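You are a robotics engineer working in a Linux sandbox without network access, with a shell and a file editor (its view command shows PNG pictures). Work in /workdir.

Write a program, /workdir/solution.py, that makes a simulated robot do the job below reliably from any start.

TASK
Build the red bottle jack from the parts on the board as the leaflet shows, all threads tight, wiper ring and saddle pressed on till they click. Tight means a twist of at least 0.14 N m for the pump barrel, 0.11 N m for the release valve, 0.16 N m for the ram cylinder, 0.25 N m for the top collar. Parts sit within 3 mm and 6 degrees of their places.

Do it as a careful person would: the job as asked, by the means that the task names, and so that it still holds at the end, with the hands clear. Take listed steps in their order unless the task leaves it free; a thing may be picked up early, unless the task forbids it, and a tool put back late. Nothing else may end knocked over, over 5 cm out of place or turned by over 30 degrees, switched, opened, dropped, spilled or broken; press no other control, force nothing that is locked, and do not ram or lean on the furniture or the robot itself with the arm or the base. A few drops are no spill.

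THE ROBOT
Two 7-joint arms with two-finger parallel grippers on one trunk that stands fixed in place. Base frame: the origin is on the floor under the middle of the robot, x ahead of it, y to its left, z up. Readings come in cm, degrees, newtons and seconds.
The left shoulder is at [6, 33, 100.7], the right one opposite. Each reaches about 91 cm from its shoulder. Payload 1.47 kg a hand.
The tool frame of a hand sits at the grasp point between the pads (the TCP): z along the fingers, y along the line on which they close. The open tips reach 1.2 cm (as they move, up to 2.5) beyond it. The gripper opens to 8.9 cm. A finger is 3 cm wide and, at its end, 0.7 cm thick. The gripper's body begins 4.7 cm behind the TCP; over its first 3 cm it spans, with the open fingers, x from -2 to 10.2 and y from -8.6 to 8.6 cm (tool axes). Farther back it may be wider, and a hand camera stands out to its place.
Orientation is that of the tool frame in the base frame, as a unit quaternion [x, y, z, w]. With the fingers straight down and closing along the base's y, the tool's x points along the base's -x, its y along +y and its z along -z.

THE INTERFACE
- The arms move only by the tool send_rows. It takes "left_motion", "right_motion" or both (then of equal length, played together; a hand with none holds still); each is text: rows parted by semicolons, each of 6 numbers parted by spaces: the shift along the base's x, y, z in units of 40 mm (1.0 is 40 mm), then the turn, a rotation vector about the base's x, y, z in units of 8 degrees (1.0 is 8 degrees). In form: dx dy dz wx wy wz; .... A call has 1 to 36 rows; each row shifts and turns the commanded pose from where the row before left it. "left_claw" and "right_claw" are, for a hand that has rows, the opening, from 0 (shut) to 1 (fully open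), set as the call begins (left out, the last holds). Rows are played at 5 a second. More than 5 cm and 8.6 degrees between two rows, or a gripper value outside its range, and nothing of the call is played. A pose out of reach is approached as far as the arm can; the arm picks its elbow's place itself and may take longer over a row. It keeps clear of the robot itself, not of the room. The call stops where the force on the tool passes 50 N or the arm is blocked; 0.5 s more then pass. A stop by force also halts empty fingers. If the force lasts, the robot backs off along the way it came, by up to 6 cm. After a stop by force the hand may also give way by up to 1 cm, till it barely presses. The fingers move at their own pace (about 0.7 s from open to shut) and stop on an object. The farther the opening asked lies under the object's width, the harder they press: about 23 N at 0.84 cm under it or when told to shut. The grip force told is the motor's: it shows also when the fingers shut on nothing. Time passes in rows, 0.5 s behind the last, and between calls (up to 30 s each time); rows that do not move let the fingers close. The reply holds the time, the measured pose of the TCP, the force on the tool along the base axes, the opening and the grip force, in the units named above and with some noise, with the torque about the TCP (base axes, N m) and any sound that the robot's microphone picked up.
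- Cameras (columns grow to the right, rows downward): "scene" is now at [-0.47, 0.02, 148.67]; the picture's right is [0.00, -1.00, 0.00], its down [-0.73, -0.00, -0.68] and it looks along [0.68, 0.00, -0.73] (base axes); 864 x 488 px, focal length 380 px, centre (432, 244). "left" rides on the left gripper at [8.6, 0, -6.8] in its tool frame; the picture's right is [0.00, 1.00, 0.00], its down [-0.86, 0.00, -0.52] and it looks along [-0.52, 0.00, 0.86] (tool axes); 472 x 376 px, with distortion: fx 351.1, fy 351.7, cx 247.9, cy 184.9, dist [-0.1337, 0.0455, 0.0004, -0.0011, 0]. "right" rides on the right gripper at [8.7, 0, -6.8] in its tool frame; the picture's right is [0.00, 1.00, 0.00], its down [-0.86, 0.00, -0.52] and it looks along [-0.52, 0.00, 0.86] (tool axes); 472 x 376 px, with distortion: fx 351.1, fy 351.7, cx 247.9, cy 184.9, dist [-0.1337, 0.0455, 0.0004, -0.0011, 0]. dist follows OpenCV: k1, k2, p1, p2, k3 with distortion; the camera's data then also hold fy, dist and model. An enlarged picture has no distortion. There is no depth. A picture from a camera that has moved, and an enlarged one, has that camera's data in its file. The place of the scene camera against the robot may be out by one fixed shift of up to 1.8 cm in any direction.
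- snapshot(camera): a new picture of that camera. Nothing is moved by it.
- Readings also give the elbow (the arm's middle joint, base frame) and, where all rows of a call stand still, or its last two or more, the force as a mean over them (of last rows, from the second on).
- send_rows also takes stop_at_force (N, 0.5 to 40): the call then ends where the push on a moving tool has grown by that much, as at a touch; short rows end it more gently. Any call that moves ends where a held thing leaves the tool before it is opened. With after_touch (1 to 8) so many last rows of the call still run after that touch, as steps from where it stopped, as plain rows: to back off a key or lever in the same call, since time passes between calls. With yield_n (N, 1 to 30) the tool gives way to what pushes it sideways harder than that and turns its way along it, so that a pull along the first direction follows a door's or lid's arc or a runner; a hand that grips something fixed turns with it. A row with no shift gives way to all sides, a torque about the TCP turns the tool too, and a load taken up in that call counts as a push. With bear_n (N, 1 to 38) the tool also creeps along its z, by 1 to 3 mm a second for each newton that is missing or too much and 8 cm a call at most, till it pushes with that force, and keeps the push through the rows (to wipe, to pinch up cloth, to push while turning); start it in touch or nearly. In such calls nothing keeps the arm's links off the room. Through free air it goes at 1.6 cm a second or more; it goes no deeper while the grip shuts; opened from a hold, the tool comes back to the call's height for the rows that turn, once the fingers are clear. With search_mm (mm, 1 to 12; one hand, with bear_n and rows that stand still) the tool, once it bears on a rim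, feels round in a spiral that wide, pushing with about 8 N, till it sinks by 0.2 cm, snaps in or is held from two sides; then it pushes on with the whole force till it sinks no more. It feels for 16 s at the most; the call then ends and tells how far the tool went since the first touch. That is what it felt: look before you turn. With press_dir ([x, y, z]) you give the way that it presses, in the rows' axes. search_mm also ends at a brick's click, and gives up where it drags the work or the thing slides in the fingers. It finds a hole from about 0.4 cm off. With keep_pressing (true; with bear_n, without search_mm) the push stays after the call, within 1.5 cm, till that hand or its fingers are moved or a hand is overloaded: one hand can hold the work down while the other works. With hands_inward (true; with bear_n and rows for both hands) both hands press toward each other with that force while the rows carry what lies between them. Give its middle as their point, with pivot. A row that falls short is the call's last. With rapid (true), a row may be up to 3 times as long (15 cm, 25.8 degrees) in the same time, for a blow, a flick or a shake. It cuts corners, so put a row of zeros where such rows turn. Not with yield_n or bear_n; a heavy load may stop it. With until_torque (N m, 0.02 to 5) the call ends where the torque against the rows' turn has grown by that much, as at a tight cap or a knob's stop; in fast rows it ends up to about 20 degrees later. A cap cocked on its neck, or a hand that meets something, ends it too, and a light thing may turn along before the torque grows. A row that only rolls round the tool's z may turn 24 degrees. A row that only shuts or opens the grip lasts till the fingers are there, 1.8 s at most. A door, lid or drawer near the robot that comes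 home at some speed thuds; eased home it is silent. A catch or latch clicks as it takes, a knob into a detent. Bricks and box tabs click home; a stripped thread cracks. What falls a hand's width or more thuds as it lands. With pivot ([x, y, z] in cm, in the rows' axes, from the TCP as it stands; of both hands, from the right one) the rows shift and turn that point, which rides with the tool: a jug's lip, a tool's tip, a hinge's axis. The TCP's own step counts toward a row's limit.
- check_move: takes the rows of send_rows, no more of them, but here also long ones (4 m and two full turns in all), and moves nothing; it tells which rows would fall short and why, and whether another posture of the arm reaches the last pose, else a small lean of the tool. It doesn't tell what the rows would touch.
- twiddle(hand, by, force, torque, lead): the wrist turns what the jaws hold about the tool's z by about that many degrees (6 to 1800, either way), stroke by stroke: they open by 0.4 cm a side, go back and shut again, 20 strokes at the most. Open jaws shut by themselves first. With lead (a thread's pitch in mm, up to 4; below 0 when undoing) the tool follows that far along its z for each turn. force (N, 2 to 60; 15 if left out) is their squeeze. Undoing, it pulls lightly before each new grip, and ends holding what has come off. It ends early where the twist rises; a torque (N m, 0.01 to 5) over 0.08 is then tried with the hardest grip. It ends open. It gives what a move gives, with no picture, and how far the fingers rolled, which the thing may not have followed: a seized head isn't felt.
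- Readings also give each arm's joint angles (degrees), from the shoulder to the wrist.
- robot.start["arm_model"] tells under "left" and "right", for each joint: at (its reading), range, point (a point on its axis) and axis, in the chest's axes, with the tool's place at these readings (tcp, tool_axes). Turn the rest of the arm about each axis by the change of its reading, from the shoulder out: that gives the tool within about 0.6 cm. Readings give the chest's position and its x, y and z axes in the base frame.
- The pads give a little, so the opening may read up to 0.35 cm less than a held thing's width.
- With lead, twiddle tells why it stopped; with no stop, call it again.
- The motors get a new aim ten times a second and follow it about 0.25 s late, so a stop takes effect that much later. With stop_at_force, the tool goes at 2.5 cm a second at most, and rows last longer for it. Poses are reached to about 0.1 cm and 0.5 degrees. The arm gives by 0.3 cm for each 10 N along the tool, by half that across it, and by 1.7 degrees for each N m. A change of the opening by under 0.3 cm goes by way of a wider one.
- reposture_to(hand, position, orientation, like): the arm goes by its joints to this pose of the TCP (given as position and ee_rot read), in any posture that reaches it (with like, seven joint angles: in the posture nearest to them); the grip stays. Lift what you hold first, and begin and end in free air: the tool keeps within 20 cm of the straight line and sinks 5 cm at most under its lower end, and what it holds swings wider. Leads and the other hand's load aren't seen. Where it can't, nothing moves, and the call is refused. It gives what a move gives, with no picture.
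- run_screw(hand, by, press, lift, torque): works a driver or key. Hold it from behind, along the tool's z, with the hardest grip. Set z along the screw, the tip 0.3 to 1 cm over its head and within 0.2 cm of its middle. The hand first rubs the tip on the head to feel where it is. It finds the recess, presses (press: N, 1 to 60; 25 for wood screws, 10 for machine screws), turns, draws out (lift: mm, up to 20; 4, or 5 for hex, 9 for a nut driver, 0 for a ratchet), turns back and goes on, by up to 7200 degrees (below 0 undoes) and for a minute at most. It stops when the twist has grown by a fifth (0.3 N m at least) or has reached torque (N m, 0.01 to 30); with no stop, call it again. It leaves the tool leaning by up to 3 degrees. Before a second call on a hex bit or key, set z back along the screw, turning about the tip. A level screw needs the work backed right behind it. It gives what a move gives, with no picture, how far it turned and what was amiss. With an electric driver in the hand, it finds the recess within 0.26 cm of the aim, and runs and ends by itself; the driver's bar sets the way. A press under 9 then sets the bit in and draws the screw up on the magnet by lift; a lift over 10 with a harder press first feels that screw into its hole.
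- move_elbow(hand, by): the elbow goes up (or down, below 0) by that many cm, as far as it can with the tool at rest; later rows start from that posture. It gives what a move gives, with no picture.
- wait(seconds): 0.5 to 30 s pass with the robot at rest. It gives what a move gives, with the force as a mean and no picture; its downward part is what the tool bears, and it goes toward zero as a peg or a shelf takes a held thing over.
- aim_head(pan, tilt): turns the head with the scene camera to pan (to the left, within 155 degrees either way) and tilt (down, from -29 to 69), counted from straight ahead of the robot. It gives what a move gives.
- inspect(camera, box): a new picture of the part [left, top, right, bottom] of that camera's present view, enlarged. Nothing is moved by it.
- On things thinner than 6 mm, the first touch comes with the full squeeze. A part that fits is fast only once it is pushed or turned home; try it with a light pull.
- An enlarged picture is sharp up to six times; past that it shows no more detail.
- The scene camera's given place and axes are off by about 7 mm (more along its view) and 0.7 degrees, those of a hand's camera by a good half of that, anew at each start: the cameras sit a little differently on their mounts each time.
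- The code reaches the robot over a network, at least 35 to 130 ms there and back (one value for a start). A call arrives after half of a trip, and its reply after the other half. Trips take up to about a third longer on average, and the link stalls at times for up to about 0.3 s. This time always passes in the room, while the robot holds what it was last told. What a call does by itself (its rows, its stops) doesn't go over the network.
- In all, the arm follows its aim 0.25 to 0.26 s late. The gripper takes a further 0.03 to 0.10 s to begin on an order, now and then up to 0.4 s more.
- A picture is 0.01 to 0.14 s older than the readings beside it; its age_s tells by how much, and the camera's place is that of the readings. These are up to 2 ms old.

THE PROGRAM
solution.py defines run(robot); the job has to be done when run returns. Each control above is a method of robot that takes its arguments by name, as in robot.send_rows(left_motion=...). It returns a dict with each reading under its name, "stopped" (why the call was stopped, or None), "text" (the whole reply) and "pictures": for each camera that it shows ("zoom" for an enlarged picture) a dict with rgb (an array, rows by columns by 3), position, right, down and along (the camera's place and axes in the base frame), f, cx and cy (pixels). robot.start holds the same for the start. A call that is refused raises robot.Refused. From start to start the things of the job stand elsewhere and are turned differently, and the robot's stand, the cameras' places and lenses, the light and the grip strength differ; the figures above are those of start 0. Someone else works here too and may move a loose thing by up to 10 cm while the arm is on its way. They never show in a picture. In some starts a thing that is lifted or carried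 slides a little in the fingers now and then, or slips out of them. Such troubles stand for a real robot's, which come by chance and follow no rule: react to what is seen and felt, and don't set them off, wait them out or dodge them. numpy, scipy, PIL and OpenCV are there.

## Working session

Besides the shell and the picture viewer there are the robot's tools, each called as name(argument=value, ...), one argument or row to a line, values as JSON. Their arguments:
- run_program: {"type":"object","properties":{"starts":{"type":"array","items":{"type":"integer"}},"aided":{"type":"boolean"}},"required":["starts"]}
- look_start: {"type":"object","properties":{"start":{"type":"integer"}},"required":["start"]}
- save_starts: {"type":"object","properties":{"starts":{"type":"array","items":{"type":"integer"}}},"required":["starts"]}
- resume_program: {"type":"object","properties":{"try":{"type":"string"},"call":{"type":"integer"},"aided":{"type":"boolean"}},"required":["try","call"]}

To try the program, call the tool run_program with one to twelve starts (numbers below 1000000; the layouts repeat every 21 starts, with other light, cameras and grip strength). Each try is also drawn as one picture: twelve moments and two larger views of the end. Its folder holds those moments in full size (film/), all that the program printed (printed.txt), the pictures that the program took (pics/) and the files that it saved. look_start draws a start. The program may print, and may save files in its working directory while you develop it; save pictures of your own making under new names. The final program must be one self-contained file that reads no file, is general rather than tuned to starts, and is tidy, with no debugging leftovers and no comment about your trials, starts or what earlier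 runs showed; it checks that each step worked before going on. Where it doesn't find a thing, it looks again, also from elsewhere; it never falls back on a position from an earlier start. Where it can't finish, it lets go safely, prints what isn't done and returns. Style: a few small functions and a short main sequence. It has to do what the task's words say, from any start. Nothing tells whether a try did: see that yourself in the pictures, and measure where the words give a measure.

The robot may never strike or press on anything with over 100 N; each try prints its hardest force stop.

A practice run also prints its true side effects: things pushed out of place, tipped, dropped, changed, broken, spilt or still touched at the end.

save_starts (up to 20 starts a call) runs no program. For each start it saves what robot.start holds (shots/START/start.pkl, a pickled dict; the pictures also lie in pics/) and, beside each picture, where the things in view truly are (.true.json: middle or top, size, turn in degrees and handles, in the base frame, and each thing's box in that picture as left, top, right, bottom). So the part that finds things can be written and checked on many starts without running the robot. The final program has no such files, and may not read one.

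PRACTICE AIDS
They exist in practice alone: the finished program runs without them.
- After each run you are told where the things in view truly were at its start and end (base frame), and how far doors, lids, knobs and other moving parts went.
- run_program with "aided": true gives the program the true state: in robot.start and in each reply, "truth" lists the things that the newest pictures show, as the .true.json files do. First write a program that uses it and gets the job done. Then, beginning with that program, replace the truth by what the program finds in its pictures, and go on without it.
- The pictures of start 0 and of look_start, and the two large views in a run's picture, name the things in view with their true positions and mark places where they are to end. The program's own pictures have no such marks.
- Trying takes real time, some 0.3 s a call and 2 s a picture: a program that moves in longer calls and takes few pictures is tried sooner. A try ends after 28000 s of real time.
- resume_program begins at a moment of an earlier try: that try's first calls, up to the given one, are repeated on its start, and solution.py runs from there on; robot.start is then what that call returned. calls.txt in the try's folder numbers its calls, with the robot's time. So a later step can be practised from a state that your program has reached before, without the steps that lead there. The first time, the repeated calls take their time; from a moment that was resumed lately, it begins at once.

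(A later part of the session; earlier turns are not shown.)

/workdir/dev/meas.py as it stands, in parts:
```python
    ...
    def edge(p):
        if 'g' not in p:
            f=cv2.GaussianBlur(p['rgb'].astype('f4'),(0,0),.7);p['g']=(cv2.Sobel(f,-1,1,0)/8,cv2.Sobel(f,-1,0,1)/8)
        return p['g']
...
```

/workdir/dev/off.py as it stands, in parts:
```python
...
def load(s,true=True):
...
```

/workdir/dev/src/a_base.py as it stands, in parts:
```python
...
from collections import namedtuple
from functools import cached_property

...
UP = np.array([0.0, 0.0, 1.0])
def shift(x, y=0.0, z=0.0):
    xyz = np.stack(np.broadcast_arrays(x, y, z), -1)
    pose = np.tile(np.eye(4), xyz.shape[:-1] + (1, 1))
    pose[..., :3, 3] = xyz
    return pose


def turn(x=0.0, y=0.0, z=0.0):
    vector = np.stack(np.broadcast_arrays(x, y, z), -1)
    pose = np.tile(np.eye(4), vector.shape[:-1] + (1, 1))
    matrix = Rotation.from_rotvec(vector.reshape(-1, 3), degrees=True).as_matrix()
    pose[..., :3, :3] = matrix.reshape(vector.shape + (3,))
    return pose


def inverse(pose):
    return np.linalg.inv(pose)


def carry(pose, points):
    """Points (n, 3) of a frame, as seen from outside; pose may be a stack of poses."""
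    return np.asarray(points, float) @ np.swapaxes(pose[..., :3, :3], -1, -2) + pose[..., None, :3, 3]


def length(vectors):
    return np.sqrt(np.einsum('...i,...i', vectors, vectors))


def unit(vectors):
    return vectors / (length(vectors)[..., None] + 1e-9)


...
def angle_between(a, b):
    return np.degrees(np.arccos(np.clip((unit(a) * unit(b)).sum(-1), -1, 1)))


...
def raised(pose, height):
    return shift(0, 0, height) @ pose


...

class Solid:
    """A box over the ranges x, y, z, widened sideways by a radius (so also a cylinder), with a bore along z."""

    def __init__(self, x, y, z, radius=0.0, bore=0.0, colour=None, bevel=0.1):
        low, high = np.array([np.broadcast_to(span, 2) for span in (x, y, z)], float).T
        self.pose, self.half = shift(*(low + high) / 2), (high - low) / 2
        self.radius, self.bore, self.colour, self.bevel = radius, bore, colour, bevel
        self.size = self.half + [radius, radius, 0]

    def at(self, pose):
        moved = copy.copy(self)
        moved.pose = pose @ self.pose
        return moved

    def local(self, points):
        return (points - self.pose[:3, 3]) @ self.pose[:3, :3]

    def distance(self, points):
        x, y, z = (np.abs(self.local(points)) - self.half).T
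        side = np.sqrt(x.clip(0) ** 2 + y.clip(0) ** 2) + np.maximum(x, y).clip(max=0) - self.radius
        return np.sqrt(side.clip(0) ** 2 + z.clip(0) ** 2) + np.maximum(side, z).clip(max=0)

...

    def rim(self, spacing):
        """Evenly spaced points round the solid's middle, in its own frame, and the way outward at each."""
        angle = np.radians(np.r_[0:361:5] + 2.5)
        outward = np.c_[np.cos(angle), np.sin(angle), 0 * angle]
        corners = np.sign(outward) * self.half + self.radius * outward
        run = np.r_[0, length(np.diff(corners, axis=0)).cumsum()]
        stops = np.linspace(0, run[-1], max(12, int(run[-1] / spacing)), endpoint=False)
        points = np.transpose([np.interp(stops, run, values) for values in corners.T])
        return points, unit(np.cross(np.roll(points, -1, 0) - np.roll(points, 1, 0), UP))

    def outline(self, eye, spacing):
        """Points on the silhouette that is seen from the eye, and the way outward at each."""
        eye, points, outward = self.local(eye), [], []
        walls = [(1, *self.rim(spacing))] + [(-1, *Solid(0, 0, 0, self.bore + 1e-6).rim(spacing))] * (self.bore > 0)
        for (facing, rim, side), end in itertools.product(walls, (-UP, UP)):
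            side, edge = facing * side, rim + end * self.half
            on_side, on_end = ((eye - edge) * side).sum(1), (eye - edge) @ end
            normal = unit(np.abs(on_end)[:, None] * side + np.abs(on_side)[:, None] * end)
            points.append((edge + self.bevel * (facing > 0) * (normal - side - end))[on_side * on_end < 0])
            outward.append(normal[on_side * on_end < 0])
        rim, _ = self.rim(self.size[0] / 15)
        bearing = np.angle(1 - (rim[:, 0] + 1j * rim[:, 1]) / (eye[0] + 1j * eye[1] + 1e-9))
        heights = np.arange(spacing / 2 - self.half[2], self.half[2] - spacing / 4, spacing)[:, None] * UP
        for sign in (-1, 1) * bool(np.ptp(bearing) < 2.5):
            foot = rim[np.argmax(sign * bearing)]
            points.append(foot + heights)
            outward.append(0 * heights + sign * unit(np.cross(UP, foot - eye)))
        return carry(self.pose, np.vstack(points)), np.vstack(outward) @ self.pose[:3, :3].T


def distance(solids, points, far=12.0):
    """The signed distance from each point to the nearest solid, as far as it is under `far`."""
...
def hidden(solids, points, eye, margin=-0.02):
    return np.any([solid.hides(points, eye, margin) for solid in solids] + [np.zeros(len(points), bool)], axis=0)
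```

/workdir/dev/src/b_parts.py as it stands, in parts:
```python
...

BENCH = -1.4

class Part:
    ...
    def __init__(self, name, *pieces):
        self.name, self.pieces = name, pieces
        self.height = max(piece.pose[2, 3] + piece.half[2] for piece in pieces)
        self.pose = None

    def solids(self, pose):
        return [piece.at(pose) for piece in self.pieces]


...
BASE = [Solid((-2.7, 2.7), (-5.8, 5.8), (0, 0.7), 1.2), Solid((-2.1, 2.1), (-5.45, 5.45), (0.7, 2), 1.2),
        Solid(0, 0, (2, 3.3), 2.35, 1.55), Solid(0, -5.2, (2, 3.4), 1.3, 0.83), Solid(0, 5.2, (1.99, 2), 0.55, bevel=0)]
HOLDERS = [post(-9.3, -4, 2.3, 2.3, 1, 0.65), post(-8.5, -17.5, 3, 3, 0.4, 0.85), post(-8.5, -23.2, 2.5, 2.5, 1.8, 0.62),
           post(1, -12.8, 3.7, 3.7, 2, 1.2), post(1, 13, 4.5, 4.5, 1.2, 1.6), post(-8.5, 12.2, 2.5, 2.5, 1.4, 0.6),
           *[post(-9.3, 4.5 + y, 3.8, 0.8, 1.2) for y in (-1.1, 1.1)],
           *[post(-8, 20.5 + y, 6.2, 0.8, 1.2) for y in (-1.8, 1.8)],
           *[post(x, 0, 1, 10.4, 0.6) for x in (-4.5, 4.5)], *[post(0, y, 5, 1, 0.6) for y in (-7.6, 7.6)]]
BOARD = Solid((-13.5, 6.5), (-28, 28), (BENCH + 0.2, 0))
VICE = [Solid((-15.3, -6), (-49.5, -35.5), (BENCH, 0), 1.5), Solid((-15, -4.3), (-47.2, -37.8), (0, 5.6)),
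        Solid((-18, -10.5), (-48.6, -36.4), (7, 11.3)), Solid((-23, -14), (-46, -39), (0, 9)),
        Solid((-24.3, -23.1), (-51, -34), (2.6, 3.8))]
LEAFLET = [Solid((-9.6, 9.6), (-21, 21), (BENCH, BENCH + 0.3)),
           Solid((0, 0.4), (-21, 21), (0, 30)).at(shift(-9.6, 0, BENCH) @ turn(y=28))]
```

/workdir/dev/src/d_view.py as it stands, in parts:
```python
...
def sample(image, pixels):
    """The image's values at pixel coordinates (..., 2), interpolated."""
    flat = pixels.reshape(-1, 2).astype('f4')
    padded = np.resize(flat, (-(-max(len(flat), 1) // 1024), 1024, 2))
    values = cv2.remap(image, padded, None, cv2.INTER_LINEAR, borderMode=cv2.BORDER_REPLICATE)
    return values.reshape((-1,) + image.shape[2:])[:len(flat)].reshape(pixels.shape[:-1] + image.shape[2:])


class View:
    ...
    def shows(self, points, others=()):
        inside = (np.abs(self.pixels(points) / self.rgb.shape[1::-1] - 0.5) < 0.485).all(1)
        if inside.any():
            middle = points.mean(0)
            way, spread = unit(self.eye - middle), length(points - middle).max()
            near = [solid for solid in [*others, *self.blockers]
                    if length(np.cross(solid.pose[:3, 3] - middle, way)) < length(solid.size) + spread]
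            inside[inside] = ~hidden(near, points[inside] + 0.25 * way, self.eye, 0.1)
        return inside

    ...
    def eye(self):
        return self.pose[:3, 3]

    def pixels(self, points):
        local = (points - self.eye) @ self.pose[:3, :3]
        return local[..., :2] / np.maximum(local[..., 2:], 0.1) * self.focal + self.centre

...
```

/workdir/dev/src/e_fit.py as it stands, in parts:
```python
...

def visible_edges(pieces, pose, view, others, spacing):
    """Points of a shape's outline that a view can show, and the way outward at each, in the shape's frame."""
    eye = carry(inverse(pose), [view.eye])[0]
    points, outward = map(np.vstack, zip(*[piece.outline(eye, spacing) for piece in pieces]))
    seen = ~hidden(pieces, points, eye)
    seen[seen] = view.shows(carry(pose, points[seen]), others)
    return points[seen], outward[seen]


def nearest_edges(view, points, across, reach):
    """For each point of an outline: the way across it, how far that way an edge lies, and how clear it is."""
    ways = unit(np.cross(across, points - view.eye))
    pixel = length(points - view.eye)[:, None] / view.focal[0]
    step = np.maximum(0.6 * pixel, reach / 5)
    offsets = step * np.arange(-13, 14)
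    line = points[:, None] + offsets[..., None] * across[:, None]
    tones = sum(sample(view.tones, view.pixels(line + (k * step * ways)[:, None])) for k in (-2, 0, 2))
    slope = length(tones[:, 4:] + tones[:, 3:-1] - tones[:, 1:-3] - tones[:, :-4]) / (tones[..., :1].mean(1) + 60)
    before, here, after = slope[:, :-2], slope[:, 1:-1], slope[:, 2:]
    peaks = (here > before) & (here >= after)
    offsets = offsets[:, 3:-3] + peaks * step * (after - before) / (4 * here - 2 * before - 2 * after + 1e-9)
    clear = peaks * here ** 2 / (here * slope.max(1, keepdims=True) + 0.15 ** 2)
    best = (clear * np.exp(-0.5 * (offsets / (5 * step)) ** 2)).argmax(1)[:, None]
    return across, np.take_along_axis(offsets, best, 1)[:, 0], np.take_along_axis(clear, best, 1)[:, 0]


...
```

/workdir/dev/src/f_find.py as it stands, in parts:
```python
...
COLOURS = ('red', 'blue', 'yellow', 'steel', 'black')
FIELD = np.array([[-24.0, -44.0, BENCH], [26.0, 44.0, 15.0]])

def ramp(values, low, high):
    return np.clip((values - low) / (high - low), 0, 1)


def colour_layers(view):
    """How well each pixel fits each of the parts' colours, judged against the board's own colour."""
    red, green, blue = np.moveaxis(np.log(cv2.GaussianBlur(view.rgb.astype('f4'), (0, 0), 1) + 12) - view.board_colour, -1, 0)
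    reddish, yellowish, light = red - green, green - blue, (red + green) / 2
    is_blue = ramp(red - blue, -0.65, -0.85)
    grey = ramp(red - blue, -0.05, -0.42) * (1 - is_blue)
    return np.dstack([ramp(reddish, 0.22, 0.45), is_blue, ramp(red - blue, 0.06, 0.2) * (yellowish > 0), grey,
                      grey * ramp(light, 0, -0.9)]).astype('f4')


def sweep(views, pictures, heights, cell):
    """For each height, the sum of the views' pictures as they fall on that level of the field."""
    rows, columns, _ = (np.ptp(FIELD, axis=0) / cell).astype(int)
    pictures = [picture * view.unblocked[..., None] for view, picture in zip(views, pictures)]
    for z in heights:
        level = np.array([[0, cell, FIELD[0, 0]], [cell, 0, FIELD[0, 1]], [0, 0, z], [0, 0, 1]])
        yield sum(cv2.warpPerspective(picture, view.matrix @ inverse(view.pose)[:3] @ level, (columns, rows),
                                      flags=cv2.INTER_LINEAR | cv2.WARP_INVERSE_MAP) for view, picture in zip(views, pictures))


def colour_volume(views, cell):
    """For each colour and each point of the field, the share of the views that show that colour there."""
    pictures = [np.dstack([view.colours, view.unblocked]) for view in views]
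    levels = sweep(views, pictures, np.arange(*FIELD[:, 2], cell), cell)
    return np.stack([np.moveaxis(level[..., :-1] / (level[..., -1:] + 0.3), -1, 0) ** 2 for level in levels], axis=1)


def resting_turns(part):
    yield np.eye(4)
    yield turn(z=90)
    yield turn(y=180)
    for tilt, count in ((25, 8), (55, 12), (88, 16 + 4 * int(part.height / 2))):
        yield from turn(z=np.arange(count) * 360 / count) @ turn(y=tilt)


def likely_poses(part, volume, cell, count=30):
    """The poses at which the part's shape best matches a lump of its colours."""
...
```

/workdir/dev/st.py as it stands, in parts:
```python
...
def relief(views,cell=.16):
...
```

View /tmp/m.png

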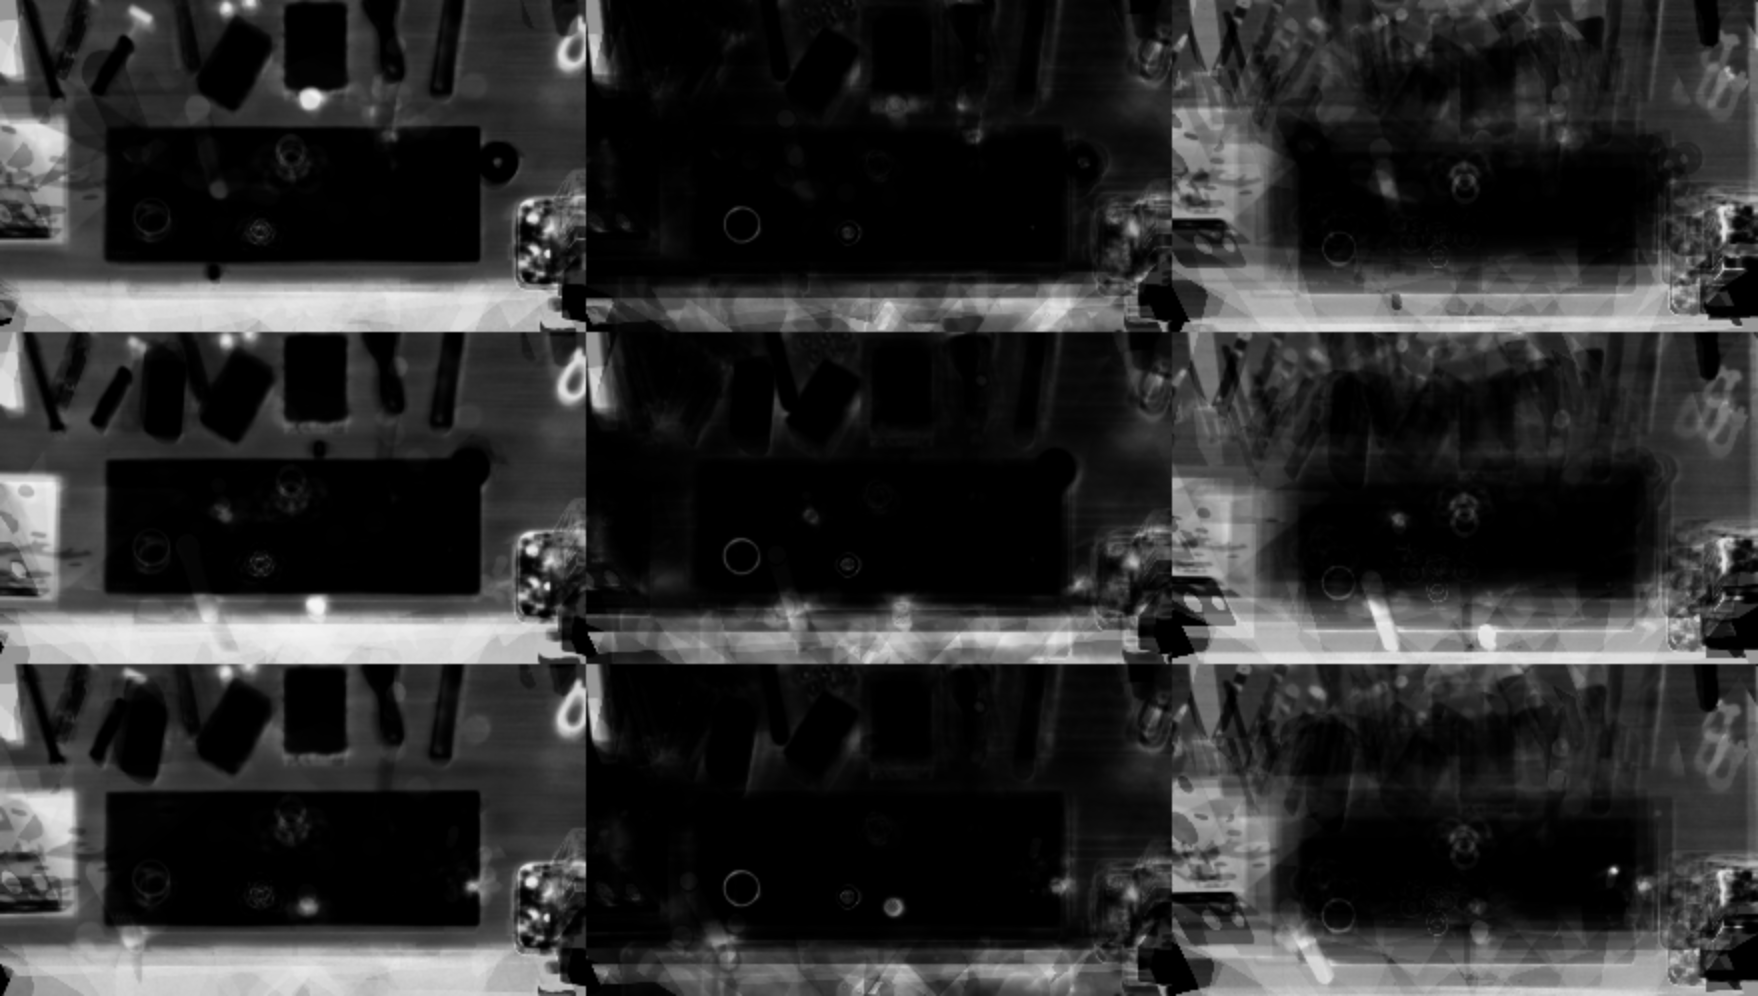

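```bash
cd /workdir/dev && python - <<'E'
s=open('src/f_find.py').read()
s=s.replace("-1, 0) ** 2 for level","-1, 0) for level").replace("grey = ramp(red - blue, -0.05, -0.42)","grey = ramp(red - blue, 0, -0.5)")
i=s.index("def resting_turns")
s=s[:i]+'''def likely_poses(part, volume, cell, floors, tilt, headings):
    """The poses of one tilt at which the part's shape best matches a lump of its colours, best first."""
    size = np.max([piece.size for piece in part.pieces], axis=0) * [1, 1, 0] + 0.7
    points = np.random.default_rng(0).uniform(-size, size + part.height * UP, (4000, 3))
    gaps = np.array([np.maximum(piece.distance(points), piece.bore - length(points[:, :2]) if piece.bore > part.height else -9) for piece in part.pieces])
    inside, around = np.flatnonzero(gaps.min(0) < -0.08)[:60], np.flatnonzero(np.abs(gaps.min(0) - 0.45) < 0.2)[:120]
    colours = np.array([COLOURS.index(piece.colour) for piece in part.pieces])[gaps.argmin(0)]
    margin = int(8.5 / cell)
    padded = {colour: np.pad(volume[colour], ((0, 20), (margin, margin), (margin, margin)), 'edge') for colour in set(colours)}
    rows, columns = volume.shape[2:]

    def mean(pose, chosen):
        both = np.vstack([points[chosen], points[chosen] * [-1, -1, 1]])
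        cells = np.rint((carry(pose, both) - BENCH * UP) / cell).astype(int) + [margin, margin, 0]
        above = [padded[colour][z, x:x + rows, y:y + columns] for colour, (x, y, z) in zip(np.tile(colours[chosen], 2), cells) if z > 0]
        return sum(above) / len(above)

    found = []
    for turned in turn(z=np.arange(headings) * 360 / headings + 90) @ turn(y=tilt) @ shift(0, 0, -part.height / 2):
        for floor, area in floors:
            pose = raised(turned, floor - carry(turned, points[gaps.min(0) < 0])[:, 2].min())
            match = (mean(pose, inside) - K1 * mean(pose, around)) * area
            peaks = np.argwhere((match == cv2.dilate(match, np.ones((7, 7)))) & (match > 0.25 * match.max()))
            found += [(match[x, y], shift(*(FIELD[0, :2] + (x * cell, y * cell))) @ pose) for x, y in
                      sorted(peaks, key=lambda at: -match[tuple(at)])[:22]]
    found.sort(key=lambda item: -item[0])
    return found


'''
open('src/f_find.py','w').write(s)
E
cat > rank.py <<'E'
import off
from off import *
SYM=('check valve','ram cylinder','tank seal','oil tank','wiper ring')
def same(p,A,B,d=.6,a=25):
    e=angle_between(A[:3,2],B[:3,2]);m=[[0,0,p.height/2]]
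    return length(carry(A,m)-carry(B,m))[0]<d and (e<a or p.name in SYM and e>180-a)
if __name__=='__main__':
  for s in map(int,sys.argv[1:]):
    views,truth,_=load(s);views=views[1:];G,R,B=pickle.load(open(f'data/g{s}.pkl','rb'));t0=time.time()
    V=colour_volume(views,.3);line=f'{s}'
    P=np.dstack([*(np.indices(V.shape[2:])*.3+FIELD[0,:2,None,None]),np.full(V.shape[2:],-1.1)])
    Lf=shift(*truth['jack leaflet'][0][:2]) if 'jack leaflet' in truth else shift(-3,54)
    ok=(P[...,0]>-17.5)&(P[...,0]<19)&(abs(P[...,1])<38)&(distance(VICE+[q.at(Lf) for q in LEAFLET],P)>.5)&(distance(BASE,P+1.5*UP)>.3);db=distance([BOARD],P*[1,1,0]-.6*UP)
    near=(abs(P[...,0]+3.5)<12.5)&(abs(P[...,1])<30.5)&~((abs(P[...,0]+3.5)<9.5)&(abs(P[...,1])<27.5))
    floors=[(BENCH,ok&(db>0)),(-.7,ok&near),(0,ok&(db<.3)),(1.2,distance(HOLDERS[:10],P*[1,1,0]+1.1*UP)<1.8)]
    for p in PARTS:
        t=truth[p.name][1];tilt,n=min(((0,1),(180,1),(25,8),(55,12),(88,16+4*int(p.height/2))),key=lambda a:abs(a[0]-t));line+=f' {p.name[:1]+p.name[-4:]}'
        for off.K1 in (1,.9):
            F=likely_poses(p,V,.3,floors,tilt,n);K=[]
            for m,Q in F:
                if same(p,Q,G[p.name]):break
                if not any(same(p,Q,Q2,1,35) for Q2 in K):K.append(Q)
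            else:K=[0]*99
            line+=f' {len(K):2}'
    print(line,round(time.time()-t0),flush=True)
E
export OMP_NUM_THREADS=1; (python rank.py $(seq 0 10) >/tmp/a.txt & python rank.py $(seq 11 20) > /tmp/b.txt; wait); cat /tmp/a.txt /tmp/b.txt
```

```text
0 calve  0  0 prrel  0  1 pnger  0  0 ralve  0  0 rnder  1  1 tseal  0  0 otank  1  1 rram 99 99 tllar  0  0 wring  0  0 sddle  0  0 5
1 calve  0  0 prrel  1  1 pnger  0  0 ralve  0  0 rnder  0  0 tseal  0  0 otank  0  0 rram  4  9 tllar  0  0 wring  0  0 sddle  0  0 3
2 calve  0  0 prrel  0  0 pnger  2  2 ralve  0  0 rnder  0  0 tseal  0  0 otank  1  1 rram  9 11 tllar  0  0 wring  0  0 sddle  0  0 6
3 calve  0  0 prrel  0  1 pnger  1  1 ralve  0  0 rnder  0  0 tseal  0  0 otank  0  0 rram  4 16 tllar  0  0 wring  0  0 sddle  0  0 6
4 calve  0  0 prrel  2  2 pnger  1  1 ralve  0  0 rnder  1  1 tseal  0  0 otank  0  0 rram 13 38 tllar  0  0 wring  0  0 sddle  1  1 4
5 calve  1  1 prrel  1  1 pnger  0  0 ralve  0  0 rnder  1  1 tseal  0  0 otank  1  1 rram 99 99 tllar  0  0 wring  0  0 sddle  0  0 4
6 calve  0  0 prrel  2  2 pnger  0  0 ralve  0  0 rnder  0  0 tseal  0  0 otank  1  1 rram  5  6 tllar  1  1 wring  0  0 sddle  0  0 4
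7 calve  0  0 prrel  2  2 pnger  0  0 ralve  0  0 rnder  2  1 tseal  0  0 otank  1  1 rram  3  5 tllar  0  0 wring  0  0 sddle  0  0 5
8 calve  0  0 prrel  0  0 pnger  0  0 ralve  0  0 rnder 99 99 tseal  0  0 otank  0  0 rram 99 99 tllar  0  0 wring  0  0 sddle  0  0 7
9 calve  0  0 prrel  1  1 pnger  0  0 ralve  0  0 rnder  1  0 tseal  0  0 otank  0  0 rram  6  8 tllar  0  0 wring  0  0 sddle  0  0 5
10 calve  0  0 prrel  0  0 pnger  0  0 ralve  0  0 rnder  2  1 tseal  0  0 otank  1  1 rram 12 26 tllar  0  0 wring  0  0 sddle  3  0 7
11 calve  0  0 prrel  2  2 pnger  0  0 ralve  0  0 rnder  0  0 tseal  0  0 otank  0  0 rram 99 42 tllar  0  0 wring  0  0 sddle  0  0 5
12 calve  0  0 prrel  0  0 pnger  0  0 ralve  0  0 rnder  0  0 tseal  0  0 otank  0  0 rram  3 12 tllar  0  0 wring  0  0 sddle  0  0 7
13 calve  0  0 prrel  1  1 pnger  2  2 ralve  0  0 rnder  2  1 tseal  0  0 otank 99  5 rram 16 44 tllar  0  0 wring  0  0 sddle  0  0 9
14 calve  0  0 prrel  4  3 pnger  0  0 ralve  0  0 rnder  2  1 tseal  0  0 otank  0  0 rram  4 13 tllar  0  0 wring  0  0 sddle  0  0 4
15 calve  0  0 prrel  1  1 pnger  2  2 ralve  0  0 rnder  1  1 tseal  0  0 otank  1  1 rram  7 20 tllar  0  0 wring  0  0 sddle  0  0 5
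16 calve  0  0 prrel  1  1 pnger  0  0 ralve  0  0 rnder  0  0 tseal  0  0 otank  0  0 rram  5  7 tllar  0  0 wring  0  0 sddle  0  0 6
17 calve  0  0 prrel  2  2 pnger  0  1 ralve  0  0 rnder  1  1 tseal  0  0 otank  1  0 rram  8 12 tllar  0  0 wring  0  0 sddle  0  0 7
18 calve  0  0 prrel  0  0 pnger  0  0 ralve  0  0 rnder  2  1 tseal  0  0 otank  2  1 rram  6 20 tllar  0  0 wring  0  0 sddle  0  0 8
19 calve  0  0 prrel  1  1 pnger  0  0 ralve  0  0 rnder  4  4 tseal  0  0 otank  3  1 rram  9 21 tllar  0  0 wring  0  0 sddle  0  0 6
20 calve  0  0 prrel  0  0 pnger  0  0 ralve  0  0 rnder  2  2 tseal  0  0 otank  0  0 rram  6  6 tllar  0  0 wring  0  0 sddle  1  0 4
```

```bash
cd /workdir/dev && python - <<'E'
s=open('src/f_find.py').read()
s=s.replace("FIELD = np.array([[-24.0, -44.0, BENCH], [26.0, 44.0, 15.0]])","FIELD = np.array([[-21.0, -42.0, BENCH], [27.0, 42.0, 15.0]])\nCELL = 0.3\nGROUND = np.dstack(np.meshgrid(*[np.arange(low, high - 0.01, CELL) for low, high in FIELD.T[:2]], [0], indexing='ij'))")
s=s.replace("(np.ptp(FIELD, axis=0) / cell).astype(int)","np.rint(np.ptp(FIELD, axis=0) / cell).astype(int)")
s=s.replace("def colour_volume(views, cell):","def colour_volume(views):").replace("np.arange(*FIELD[:, 2], cell), cell)","np.arange(*FIELD[:, 2], CELL), CELL)")
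i=s.index("def likely_poses")
s=s[:i]+'''def relief(views):
    """The height of each cell of the field: the level at which the views' fine detail agrees best."""
    pictures = []
    for view in views:
        scale = view.focal[0] / length(view.eye)
        smooth = cv2.GaussianBlur(np.log(view.rgb.astype('f4') + 12), (0, 0), 0.08 * scale)
        detail = smooth - cv2.GaussianBlur(smooth, (0, 0), 0.3 * scale)
        detail /= np.sqrt(cv2.GaussianBlur(length(detail) ** 2, (0, 0), 0.3 * scale) + 0.02 ** 2)[..., None]
        pictures.append(np.dstack([detail, length(detail) ** 2]))
    heights, agreement = np.arange(BENCH, 6, 0.2), []
    for level in sweep(views, pictures, heights, CELL / 2):
        joint, own = (cv2.GaussianBlur(power, (0, 0), 2)[::2, ::2] for power in (length(level[..., :3]) ** 2, level[..., 3]))
        agreement.append((joint - own) / (own + 1))
    return ndimage.median_filter(np.where(np.max(agreement, 0) > 1.2, heights[np.argmax(agreement, 0)], BENCH), 5)


def resting_places(fixtures):
    """The heights on which a part may rest, each with the cells of the field where it can."""
    x, y, _ = np.moveaxis(GROUND, -1, 0)
    free = (x > BENCH_EDGE) & (x < 22) & (np.abs(y) < 40) & (distance(fixtures + BASE, GROUND + 0.1 * UP) > 0.3)
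    beyond = np.abs(BOARD.local(GROUND))[..., :2] - BOARD.half[:2]
    beyond = beyond.max(-1)
    return [(BENCH, free & (beyond > 0)), (BENCH / 2, free & (np.abs(beyond - 1) < 2)), (0, free & (beyond < 0.3)),
            (1.2, free & (distance(HOLDERS, GROUND + UP) < 1.8))]


def likely_poses(part, volume, places, tilt, headings):
    """The poses of one tilt at which the part's shape best matches a lump of its colours, best first."""
    size = np.max([piece.size for piece in part.pieces], axis=0) * [1, 1, 0] + 0.7
    points = np.random.default_rng(0).uniform(-size, size + part.height * UP, (4000, 3))
    gaps = np.array([np.maximum(piece.distance(points), piece.bore - length(points[:, :2]) if piece.bore > part.height else -9)
                     for piece in part.pieces])
    inside, around = np.flatnonzero(gaps.min(0) < -0.08)[:40], np.flatnonzero(np.abs(gaps.min(0) - 0.45) < 0.2)[:80]
    colours = np.array([COLOURS.index(piece.colour) for piece in part.pieces])[gaps.argmin(0)]
    rows, columns, margin = *volume.shape[2:], int(8.5 / CELL)
    padded = {colour: np.pad(volume[colour], ((0, 20), (margin, margin), (margin, margin)), 'edge') for colour in set(colours)}

    def mean(pose, chosen):
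        both = carry(pose, np.vstack([points[chosen], points[chosen] * [-1, -1, 1]]))
        cells = np.rint((both - BENCH * UP) / CELL).astype(int) + [margin, margin, 0]
        above = [padded[colour][z, x:x + rows, y:y + columns] for colour, (x, y, z) in zip(np.tile(colours[chosen], 2), cells) if z > 0]
        return sum(above) / len(above)

    found = []
    for turned in turn(z=np.arange(headings) * 360 / headings + 90) @ turn(y=tilt) @ shift(0, 0, -part.height / 2):
        for floor, area in places:
            pose = raised(turned, floor - carry(turned, points[gaps.min(0) < 0])[:, 2].min())
            match = (mean(pose, inside) - 0.95 * mean(pose, around)) * area
            peaks = (match == cv2.dilate(match, np.ones((7, 7)))) & (match > 0.25 * match.max())
            order = np.argsort(-match[peaks])[:12]
            found += zip(match[peaks][order], shift(*GROUND[peaks][order].T) @ pose)
    kept = []
    for _, pose in sorted(found, key=lambda item: -item[0]):
        if all(length(part.middle(pose) - part.middle(other)) > 1.2 or angle_between(pose[:3, 2], other[:3, 2]) > 50 for other in kept):
            kept.append(pose)
            yield pose


def colour_contrast(part, pose, views, others):
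    """How much better the part's colours fit just inside its outline than just outside."""
    steps = [np.zeros(1)]
    for view in views:
        points, outward = visible_edges(part.pieces, pose, view, others, 0.4)
        if len(points):
            colour = np.array([COLOURS.index(piece.colour) for piece in part.pieces])[
                np.argmin([piece.distance(points - 0.15 * outward) for piece in part.pieces], axis=0)]
            inner, outer = (sample(view.colours, view.pixels(carry(pose, points + step * outward))) for step in (-0.18, 0.3))
            steps.append((inner - outer)[np.arange(len(points)), colour])
    return np.concatenate(steps).mean()


def search(part, views, volume, places, others):
    """The best poses of a part in the views, with their scores, best first."""
    guesses = [part.home] * (part.home is not None)
    for tilt, headings, count in ((0, 1, 8), (180, 1, 3), (25, 8, 3), (55, 12, 4), (88, 16 + 2 * int(part.height), 8)):
        clear = (pose for pose in likely_poses(part, volume, places, tilt, headings) if distance(others, part.middle(pose)) > 0.2)
        guesses += itertools.islice(clear, count)
    found = [fit(part.pieces, pose, views, others, 0.7, part.spacing, part.freedom) for pose in guesses]
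    return sorted([(share, colour_contrast(part, pose, views, others), pose) for pose, share in found], key=lambda item: -item[0])


'''
open('src/f_find.py','w').write(s)
s=open('src/b_parts.py').read()
s=s.replace("BENCH = -1.4","BENCH, BENCH_EDGE = -1.4, -18.0")
s=s.replace('''        self.pose = None
''','''        self.spacing = np.clip(self.height / 12, 0.25, 0.5)
        self.freedom = (1, 1, 1, 1, 1, self.pieces[-1].radius == 0)
        self.home = {'ram': shift(1, -12.8), 'tank seal': shift(-8, 20.5, 1.2), 'wiper ring': shift(-9.3, 4.5, 1.2), 'release valve': shift(-8.5, 12.2) @ turn(z=90)}.get(name)
        self.pose = None

    def middle(self, pose):
        return pose[..., :3, 3] + pose[..., :3, 2] * self.height / 2
''')
open('src/b_parts.py','w').write(s)
E
cat > det.py <<'E'
from rank import *
ORDER=['oil tank','top collar','ram','wiper ring','release valve','tank seal','ram cylinder','pump barrel','saddle','pump plunger','check valve']
for s in map(int,sys.argv[1:]):
    views,truth,_=load(s);views=views[1:];G,R,B=pickle.load(open(f'data/g{s}.pkl','rb'));t0=time.time()
    L,q=max((fit(LEAFLET,shift(x,y),views,[],2,1,(1,1,0,0,0,1)) for x in(-4,-1) for y in range(50,61,3)),key=lambda r:r[1])
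    line=f'{s} L{q*100:.0f} {length((L[:3,3]-truth["jack leaflet"][0])[:2]) if "jack leaflet" in truth else -1:.1f}'
    V=colour_volume(views);fx=VICE+[q.at(L) for q in LEAFLET];pl=resting_places(fx);others=fx+BASE+HOLDERS+[BOARD]
    for n in ORDER:
        p=PN[n];F=search(p,views,V,pl,others);ok=[same(p,f[2],G[n],.5,20) for f in F];el=[not same(p,f[2],G[n],1.5,181) for f in F]
        g=lambda L:'%2.0f,%2.0f'%(L[0][0]*100,L[0][1]*100) if L else '  -  '
        line+=f' |{"" if ok[0] else "!!"}{n[-4:]} '+g([f for f,o in zip(F,ok) if o])+' '+g([f for f,o in zip(F,el) if o])
        others=others+p.solids(G[n])
    print(line,round(time.time()-t0),flush=True)
E
export OMP_NUM_THREADS=1; (python det.py $(seq 0 10) >/tmp/a.txt & python det.py $(seq 11 20) > /tmp/b.txt; wait); cat /tmp/a.txt /tmp/b.txt | cut -d'|' -f1,2,3,8-
```

```text
Still running in the background as job /tmp/bash_jobs.1000/a20aff98102b (pid 2651).
```

```bash
cat /tmp/bash_jobs.1000/a20aff98102b/stdout; head -5 /tmp/bash_jobs.1000/a20aff98102b/stderr; cat /tmp/a.txt /tmp/b.txt | cut -d'|' -f4-7 | grep '!!' ; cat /tmp/a.txt | cut -d'|' -f4-7 | head -3
```

```text
0 L35 0.3 |tank 82,42 34,38 |!!llar 55,63 24,11 |nder 73,29 29,18 |rrel 52,25 29,15 |ddle 59,29 43,18 |nger 56,28 42, 9 |alve 62,86 51, 6 90
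1 L47 0.1 |tank 82,43 29,25 |llar 49,47 27, 9 |nder 63,24 31,-8 |!!rrel 36,19 43,15 |ddle 54,31 27,15 |nger 74,31 52,-23 |alve 63,62 49, 2 86
2 L44 0.2 |tank 80,49 33,28 |llar 53,65 26, 7 |nder 70,27 30, 6 |rrel 59,35 30,23 |ddle 55,31 35, 5 |nger 63,31 47,13 |!!alve 40,44 54,-1 94
3 L53 0.2 |tank 80,45 28,24 |llar 48,46 26,12 |nder 57,28 28,10 |rrel 57,32 32,28 |ddle 66,31 32,17 |!!nger 68,30 80,-30 |alve 59,78 46,13 93
4 L50 0.1 |tank 80,43 27,16 |!!llar 51,53 27,28 |nder 64,22 31,11 |rrel 60,32 36,-9 |ddle 56,28 29, 2 |nger 58,26 47,23 |alve 62,59 49, 9 89
5 L48 0.0 |tank 81,46 29,31 |llar 50,56 21,17 |nder 74,27 30,-1 |rrel 45,26 35,10 |ddle 52,29 37,26 |nger 62,28 47,16 |!!alve 49,53 53, 3 101
6 L49 0.1 |tank 81,41 28,34 |llar 59,62 21, 8 |nder 70,30 39,23 |rrel 50,23 38,11 |ddle 78,43 27,-3 |nger 68,31 35, 2 |alve 61,69 38,17 94
7 L31 0.7 |tank 84,41 27,30 |llar 53,62 26, 9 |nder 61,22 27, 5 |rrel 48,27 30,10 |!!ddle   -   27,18 |!!nger 55,34 81,-8 |alve 65,78 34,-2 92
8 L53 0.1 |tank 82,38 25,19 |llar 51,50 26, 8 |nder 57,22 56,-32 |rrel 37,22 36,-30 |!!ddle   -   27,19 |nger 73,26 50,-24 |alve 56,80 49, 4 85
9 L48 0.1 |tank 81,45 27,27 |llar 52,53 21,12 |nder 68,27 34,-2 |rrel 50,21 39, 9 |ddle 74,41 27, 9 |nger 61,30 34,-13 |!!alve 44,51 64, 0 80
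10 L39 0.2 |tank 80,50 30,30 |llar 54,58 23,23 |nder 67,27 33,12 |rrel 57,30 34, 9 |ddle 53,32 34,10 |nger 45,32 41,-15 |alve 58,66 54, 1 68
11 L47 0.1 |tank 81,44 33,31 |!!llar 54,56 19, 6 |nder 78,32 32, 9 |rrel 43,20 35,10 |ddle 48,30 40,26 |nger 70,24 66,19 |alve 61,70 48, 1 86
12 L44 0.2 |tank 78,37 32,30 |llar 51,56 21, 0 |nder 66,25 37,-5 |rrel 46,21 31,10 |ddle 56,35 30,12 |nger 59,35 51,42 |alve 58,69 41, 8 93
13 L46 0.1 |tank 78,73 39,39 |!!llar 52,54 18, 7 |nder 55,16 38,21 |rrel 56,28 39,11 |ddle 50,33 39,18 |!!nger 37,24 51,-35 |!!alve 36,41 47, 3 95
14 L51 0.2 |tank 82,52 28,24 |llar 55,55 27, 3 |nder 62,21 41,26 |rrel 33,15 27,22 |!!ddle 72,40 74,-3 |nger 76,29 69,-34 |!!alve 54,83 66, 0 103
15 L43 0.2 |tank 76,41 29,35 |llar 57,65 21,14 |nder 73,30 32,-2 |rrel 61,33 39,18 |ddle 62,34 32, 9 |!!nger 62,29 69,26 |alve 65,51 53, 1 100
16 L53 0.1 |tank 82,53 26,21 |llar 46,49 30,20 |nder 65,24 41,22 |rrel 42,24 30,10 |!!ddle 67,25 28, 5 |nger 69,28 60,-17 |alve 56,55 35,19 94
17 L52 0.1 |tank 82,73 27,32 |llar 57,62 33,41 |nder 69,26 34,17 |rrel 42,23 30,20 |ddle 73,38 35,15 |nger 70,25 41, 6 |alve 61,73 50,19 93
18 L40 0.2 |tank 81,74 45,44 |llar 54,62 45,24 |nder 57,18 25, 4 |rrel 60,32 27, 9 |ddle 55,21 30, 9 |nger 60,32 41,15 |!!alve 50,78 51, 7 91
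19 L43 0.1 |tank 81,71 29,31 |llar 53,58 41,43 |nder 56,16 35,-3 |rrel 55,32 27,22 |ddle 71,34 36,16 |nger 74,28 71, 1 |alve 62,86 45, 2 82
20 L38 0.3 |tank 81,47 28,24 |llar 51,46 21,22 |nder 65,28 29,12 |rrel 57,32 35,21 |!!ddle   -   35, 8 |!!nger 50,27 52,-38 |alve 55,76 44, 9 70
ram 63,16 52,27 |ring 77,85 30,-8 |!!alve 57,46 67,11 |seal 68,34 27, 4 
ram 66,10 32,12 |!!ring 70,86 78,39 |alve 58,55 32,17 |seal 64,33 26,-2 
ram 64,11 33, 9 |!!ring 78,87 84,35 |alve 60,60 33,-5 |seal 68,38 30, 4 
ram 66,13 35,26 |ring 77,89 70,37 |alve 61,61 31, 1 |seal 68,43 25,-16 
ram 64,14 40,10 |ring 79,88 19, 2 |alve 62,61 39,-11 |seal 66,39 27,-11 
ram 62,14 31,16 |ring 74,81 28,-17 |alve 62,66 36,-9 |seal 66,39 34,12 
```

```bash
cd /workdir/dev && python - <<'E'
s=open('src/e_fit.py').read()
i=s.index("def nearest_edges")
s=s[:i]+'''def nearest_edges(view, points, outward, reach):
    """For each point of an outline, how far outward the picture has an edge, and how clear that is."""
    step = np.maximum(0.6 * length(points - view.eye)[:, None] / view.focal[0], reach / 5)
    middle = view.pixels(points)
    across = view.pixels(points + step * outward) - middle
    along = view.pixels(points + step * unit(np.cross(outward, points - view.eye))) - middle
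    line = (middle[:, None] + np.arange(-13, 14)[:, None] * across[:, None]).astype('f4')
    tones = sum(sample(view.tones, line + side * along[:, None].astype('f4')) for side in (-1.5, 1.5))
    slope = length(tones[:, 4:] + tones[:, 3:-1] - tones[:, 1:-3] - tones[:, :-4]) / (tones[..., :1].mean(1) + 40)
    before, here, after = slope[:, :-2], slope[:, 1:-1], slope[:, 2:]
    clear = (here > before) * (here >= after) * here ** 2 / (here * slope.max(1, keepdims=True) + 0.15 ** 2)
    best = np.arange(len(points)), (clear * np.exp(-np.arange(-10, 11) ** 2 / 50)).argmax(1)
    between = (after[best] - before[best]) / (4 * here[best] - 2 * before[best] - 2 * after[best] + 1e-9)
    return (best[1] - 10 + between.clip(-1, 1)) * step[:, 0], clear[best]


def fit(pieces, pose, views, others, reaches, spacing, freedom=np.eye(6)):
    """The pose near a guess at which a shape's outline lies on the pictures' edges, and the share that does.

    Each round looks for edges within one of the reaches. The rows of freedom are the twists it may use."""
    centre = [np.mean([piece.pose[:3, 3] for piece in pieces], axis=0)]
    for count, reach in enumerate(reaches):
        if count % 3 == 0:
            edges = [(view, *visible_edges(pieces, pose, view, others, spacing)) for view in views]
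        placed = [(view, carry(pose, points), outward @ pose[:3, :3].T) for view, points, outward in edges if len(points)]
        if not placed:
            return pose, 0.0
        points, outward, offset, clear = map(np.concatenate, zip(*[(*edge[1:], *nearest_edges(*edge, reach)) for edge in placed]))
        middle = carry(pose, centre)[0]
        effect, change = np.c_[outward, np.cross(points - middle, outward)] @ freedom.T, np.zeros(len(freedom))
        for scale in (2, 1, 0.5, 0.4):
            weight = clear / (1 + ((offset - effect @ change) / (scale * reach)) ** 2) ** 2
            change = np.linalg.solve(effect.T * weight @ effect + 0.2 * np.eye(len(change)), effect.T * weight @ offset)
        twist = change @ freedom
        pose = shift(*middle + twist[:3]) @ turn(*np.degrees(twist[3:])) @ shift(*-middle) @ pose
    fit.last = carry(inverse(pose), points), outward @ pose[:3, :3], offset - effect @ change, clear  # DEV
    return pose, np.sum(clear * np.exp(-0.5 * ((offset - effect @ change) / (0.8 * reach)) ** 2)) / (len(points) + 6 / spacing)


'''
s=s.replace('''    eye = carry(inverse(pose), [view.eye])[0]
''','''    eye = carry(inverse(pose), [view.eye])[0]
''').replace("\ndef visible_edges","\nLEVEL = np.eye(6)[[0, 1, 5]]\n\n\ndef visible_edges")
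open('src/e_fit.py','w').write(s)
s=open('src/f_find.py').read()
i=s.index("def search")
s=s[:i]+'''def refine(part, guess, views, others):
    """The pose of a resting part near a guess, and a score: edges, colours and touching the ground all count."""
    pose, share = fit(part.pieces, guess, views, others, (0.5, 0.4, 0.3, 0.2, 0.15, 0.1), part.spacing)
    gap = distance(others, carry(pose, part.skin)).min()
    return share + min(colour_contrast(part, pose, views, others), 0.5) - 0.3 * ramp(abs(gap), 0.15, 0.7), pose


def search(part, views, volume, places, others):
    """The score and the pose of the best match of a part in the views."""
    guesses, rough = [part.home] * (part.home is not None), []
    for tilt, headings, count in ((0, 1, 8), (180, 1, 3), (25, 8, 3), (55, 12, 4), (88, 16 + 2 * int(part.height), 8)):
        clear = (pose for pose in likely_poses(part, volume, places, tilt, headings) if distance(others, part.middle(pose)) > 0.2)
        guesses += itertools.islice(clear, count)
    for guess in guesses:
        useful = [view for view in views if view.shows(part.middle(guess)[None], others)[0]][:10]
        pose, share = fit(part.pieces, guess, useful, (), (0.6, 0.4, 0.2), 1.5 * part.spacing, LEVEL)
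        rough.append((share + min(colour_contrast(part, pose, useful, ()), 0.5), pose))
    rough.sort(key=lambda match: -match[0])
    return sorted((refine(part, pose, views, others) for _, pose in rough[:5]), key=lambda match: -match[0])


'''
open('src/f_find.py','w').write(s)
s=open('src/b_parts.py').read()
s=s.replace("        self.freedom = (1, 1, 1, 1, 1, self.pieces[-1].radius == 0)\n","""        self.skin = np.vstack([carry(piece.pose, piece.rim(0.9)[0] + z * UP) for piece in pieces
                               for z in np.linspace(-1, 1, 2 + int(piece.half[2])) * piece.half[2]])
""")
s=s.replace("BOARD = ","BENCH_TOP = Solid((BENCH_EDGE, 80), (-150, 150), (BENCH - 5, BENCH))\nBOARD = ")
open('src/b_parts.py','w').write(s)
s=open('src/a_base.py').read()
s=s.replace('''    def rim(self, spacing):
        """Evenly spaced points round the solid's middle, in its own frame, and the way outward at each."""
        angle = np.radians(np.r_[0:361:5] + 2.5)
        outward = np.c_[np.cos(angle), np.sin(angle), 0 * angle]
        corners = np.sign(outward) * self.half + self.radius * outward
        run = np.r_[0, length(np.diff(corners, axis=0)).cumsum()]
        stops = np.linspace(0, run[-1], max(12, int(run[-1] / spacing)), endpoint=False)
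        points = np.transpose([np.interp(stops, run, values) for values in corners.T])
        return points, unit(np.cross(np.roll(points, -1, 0) - np.roll(points, 1, 0), UP))
''','''    def rim(self, spacing):
        return rounded_rectangle(*self.half[:2], self.radius, spacing)
''')
s=s.replace("class Solid:",'''@cache
def rounded_rectangle(x, y, radius, spacing):
    """Evenly spaced points round a widened rectangle, and the way outward at each."""
    angle = np.radians(np.r_[0:361:5] + 2.5)
    outward = np.c_[np.cos(angle), np.sin(angle), 0 * angle]
    corners = np.sign(outward) * [x, y, 0] + radius * outward
    run = np.r_[0, length(np.diff(corners, axis=0)).cumsum()]
    stops = np.linspace(0, run[-1], max(12, int(run[-1] / spacing)), endpoint=False)
    points = np.transpose([np.interp(stops, run, values) for values in corners.T])
    return points, unit(np.cross(np.roll(points, -1, 0) - np.roll(points, 1, 0), UP))


class Solid:''').replace("*Solid(0, 0, 0, self.bore + 1e-6).rim(spacing)","*rounded_rectangle(0, 0, self.bore, spacing)").replace("import cached_property","import cache, cached_property")
open('src/a_base.py','w').write(s)
s=open('src/d_view.py').read()
s=s.replace('''        if inside.any():
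            middle = points.mean(0)
            way, spread = unit(self.eye - middle), length(points - middle).max()
            near = [solid for solid in [*others, *self.blockers]
                    if length(np.cross(solid.pose[:3, 3] - middle, way)) < length(solid.size) + spread]
            inside[inside] = ~hidden(near, points[inside] + 0.25 * way, self.eye, 0.1)
''','''        solids = [*others, *self.blockers]
        if solids and inside.any():
            middle = points.mean(0)
            way = unit(self.eye - middle)
            aside = length(np.cross([solid.pose[:3, 3] for solid in solids] - middle, way)) - length(points - middle).max()
            near = itertools.compress(solids, aside < length(np.array([solid.size for solid in solids])))
            inside[inside] = ~hidden(near, points[inside] + 0.25 * way, self.eye, 0.1)
''')
open('src/d_view.py','w').write(s)
E
cat > det.py <<'E'
from rank import *
ORDER=['oil tank','top collar','ram','wiper ring','release valve','tank seal','ram cylinder','pump barrel','saddle','pump plunger','check valve']
for s in map(int,sys.argv[1:]):
    views,truth,_=load(s);views=views[1:];G,R,B=pickle.load(open(f'data/g{s}.pkl','rb'));t0=time.time()
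    L,q=max((fit(LEAFLET,shift(x,y),views,[],(2,2,1,.5,.3,.2),1,LEVEL) for x in(-4,-1) for y in range(50,61,3)),key=lambda r:r[1])
    line=f'{s:2} L{q*100:.0f} {length((L[:3,3]-truth["jack leaflet"][0])[:2]) if "jack leaflet" in truth else -1:.1f}'
    V=colour_volume(views);fx=VICE+[q.at(L) for q in LEAFLET];pl=resting_places(fx);others=fx+BASE+HOLDERS+[BOARD,BENCH_TOP]
    for n in ORDER:
        p=PN[n];F=search(p,views,V,pl,others);c,t,_=truth[n];ok=[length(p.middle(f[1])-c)<.4 and (abs(angle_between(f[1][:3,2],UP)-t)<15 or n in SYM and abs(angle_between(f[1][:3,2],-UP)-t)<15) and (t in(0,180) or same(p,f[1],G[n],1,35)) for f in F]
        g=lambda L:'%3.0f'%(L[0][0]*100) if L else ' - '
        line+=f'|{"" if ok[0] else "!!"}{n[-4:]} '+g([f for f,o in zip(F,ok) if o])+' '+g([f for f,o in zip(F,ok) if not o])
        others=others+p.solids(G[n])
    print(line,round(time.time()-t0),flush=True)
E
export OMP_NUM_THREADS=1; python -m cProfile -s tottime det.py 7 | head -24 | cut -c1-200 &  python det.py 8; wait
```

```text
 8 L66 0.1|tank 119  38|llar 100  82|ram  75  36|ring 123  - |alve 107  81|seal 105  - |nder  78  29|rrel  62  47|ddle  75  61|nger  98  61|alve 102  88 27
 7 L55 0.2|tank 125  62|llar 101  67|ram  79  48|ring 125  - |alve 109  91|seal  99  - |nder  85  29|rrel  74  54|ddle  66  59|nger  87  48|alve 110  98 31
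         11717923 function calls (11648982 primitive calls) in 31.415 seconds

   Ordered by: internal time

   ncalls  tottime  percall  cumtime  percall filename:lineno(function)
    15352    8.557    0.001   12.005    0.001 {built-in method builtins.sum}
     1045    2.083    0.002    2.083    0.002 {warpPerspective}
    13148    1.765    0.000    4.759    0.000 a_base.py:139(outline)
    11121    1.178    0.000    4.231    0.000 e_fit.py:15(nearest_edges)
    42667    1.174    0.000    2.795    0.000 a_base.py:122(hides)
     4176    0.868    0.000    9.394    0.002 f_find.py:77(mean)
   299558    0.845    0.000    0.845    0.000 {method 'reduce' of 'numpy.ufunc' objects}
    47649    0.782    0.000    2.568    0.000 numeric.py:1556(cross)
   251417    0.656    0.000    1.460    0.000 a_base.py:51(length)
      369    0.624    0.002   11.415    0.031 f_find.py:66(likely_poses)
       70    0.623    0.009    0.624    0.009 _arraypad_impl.py:85(_pad_simple)
   286265    0.617    0.000    0.972    0.000 numeric.py:1420(normalize_axis_tuple)
    28068    0.616    0.000    0.616    0.000 {remap}
    52725    0.530    0.000    0.551    0.000 d_view.py:61(pixels)
   251417    0.525    0.000    0.525    0.000 {built-in method numpy._core._multiarray_umath.c_einsum}
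   143022    0.436    0.000    1.607    0.000 numeric.py:1482(moveaxis)
    13440    0.430    0.000    3.262    0.000 d_view.py:46(shows)
   219437    0.413    0.000    0.413    0.000 _methods.py:98(_clip)
```

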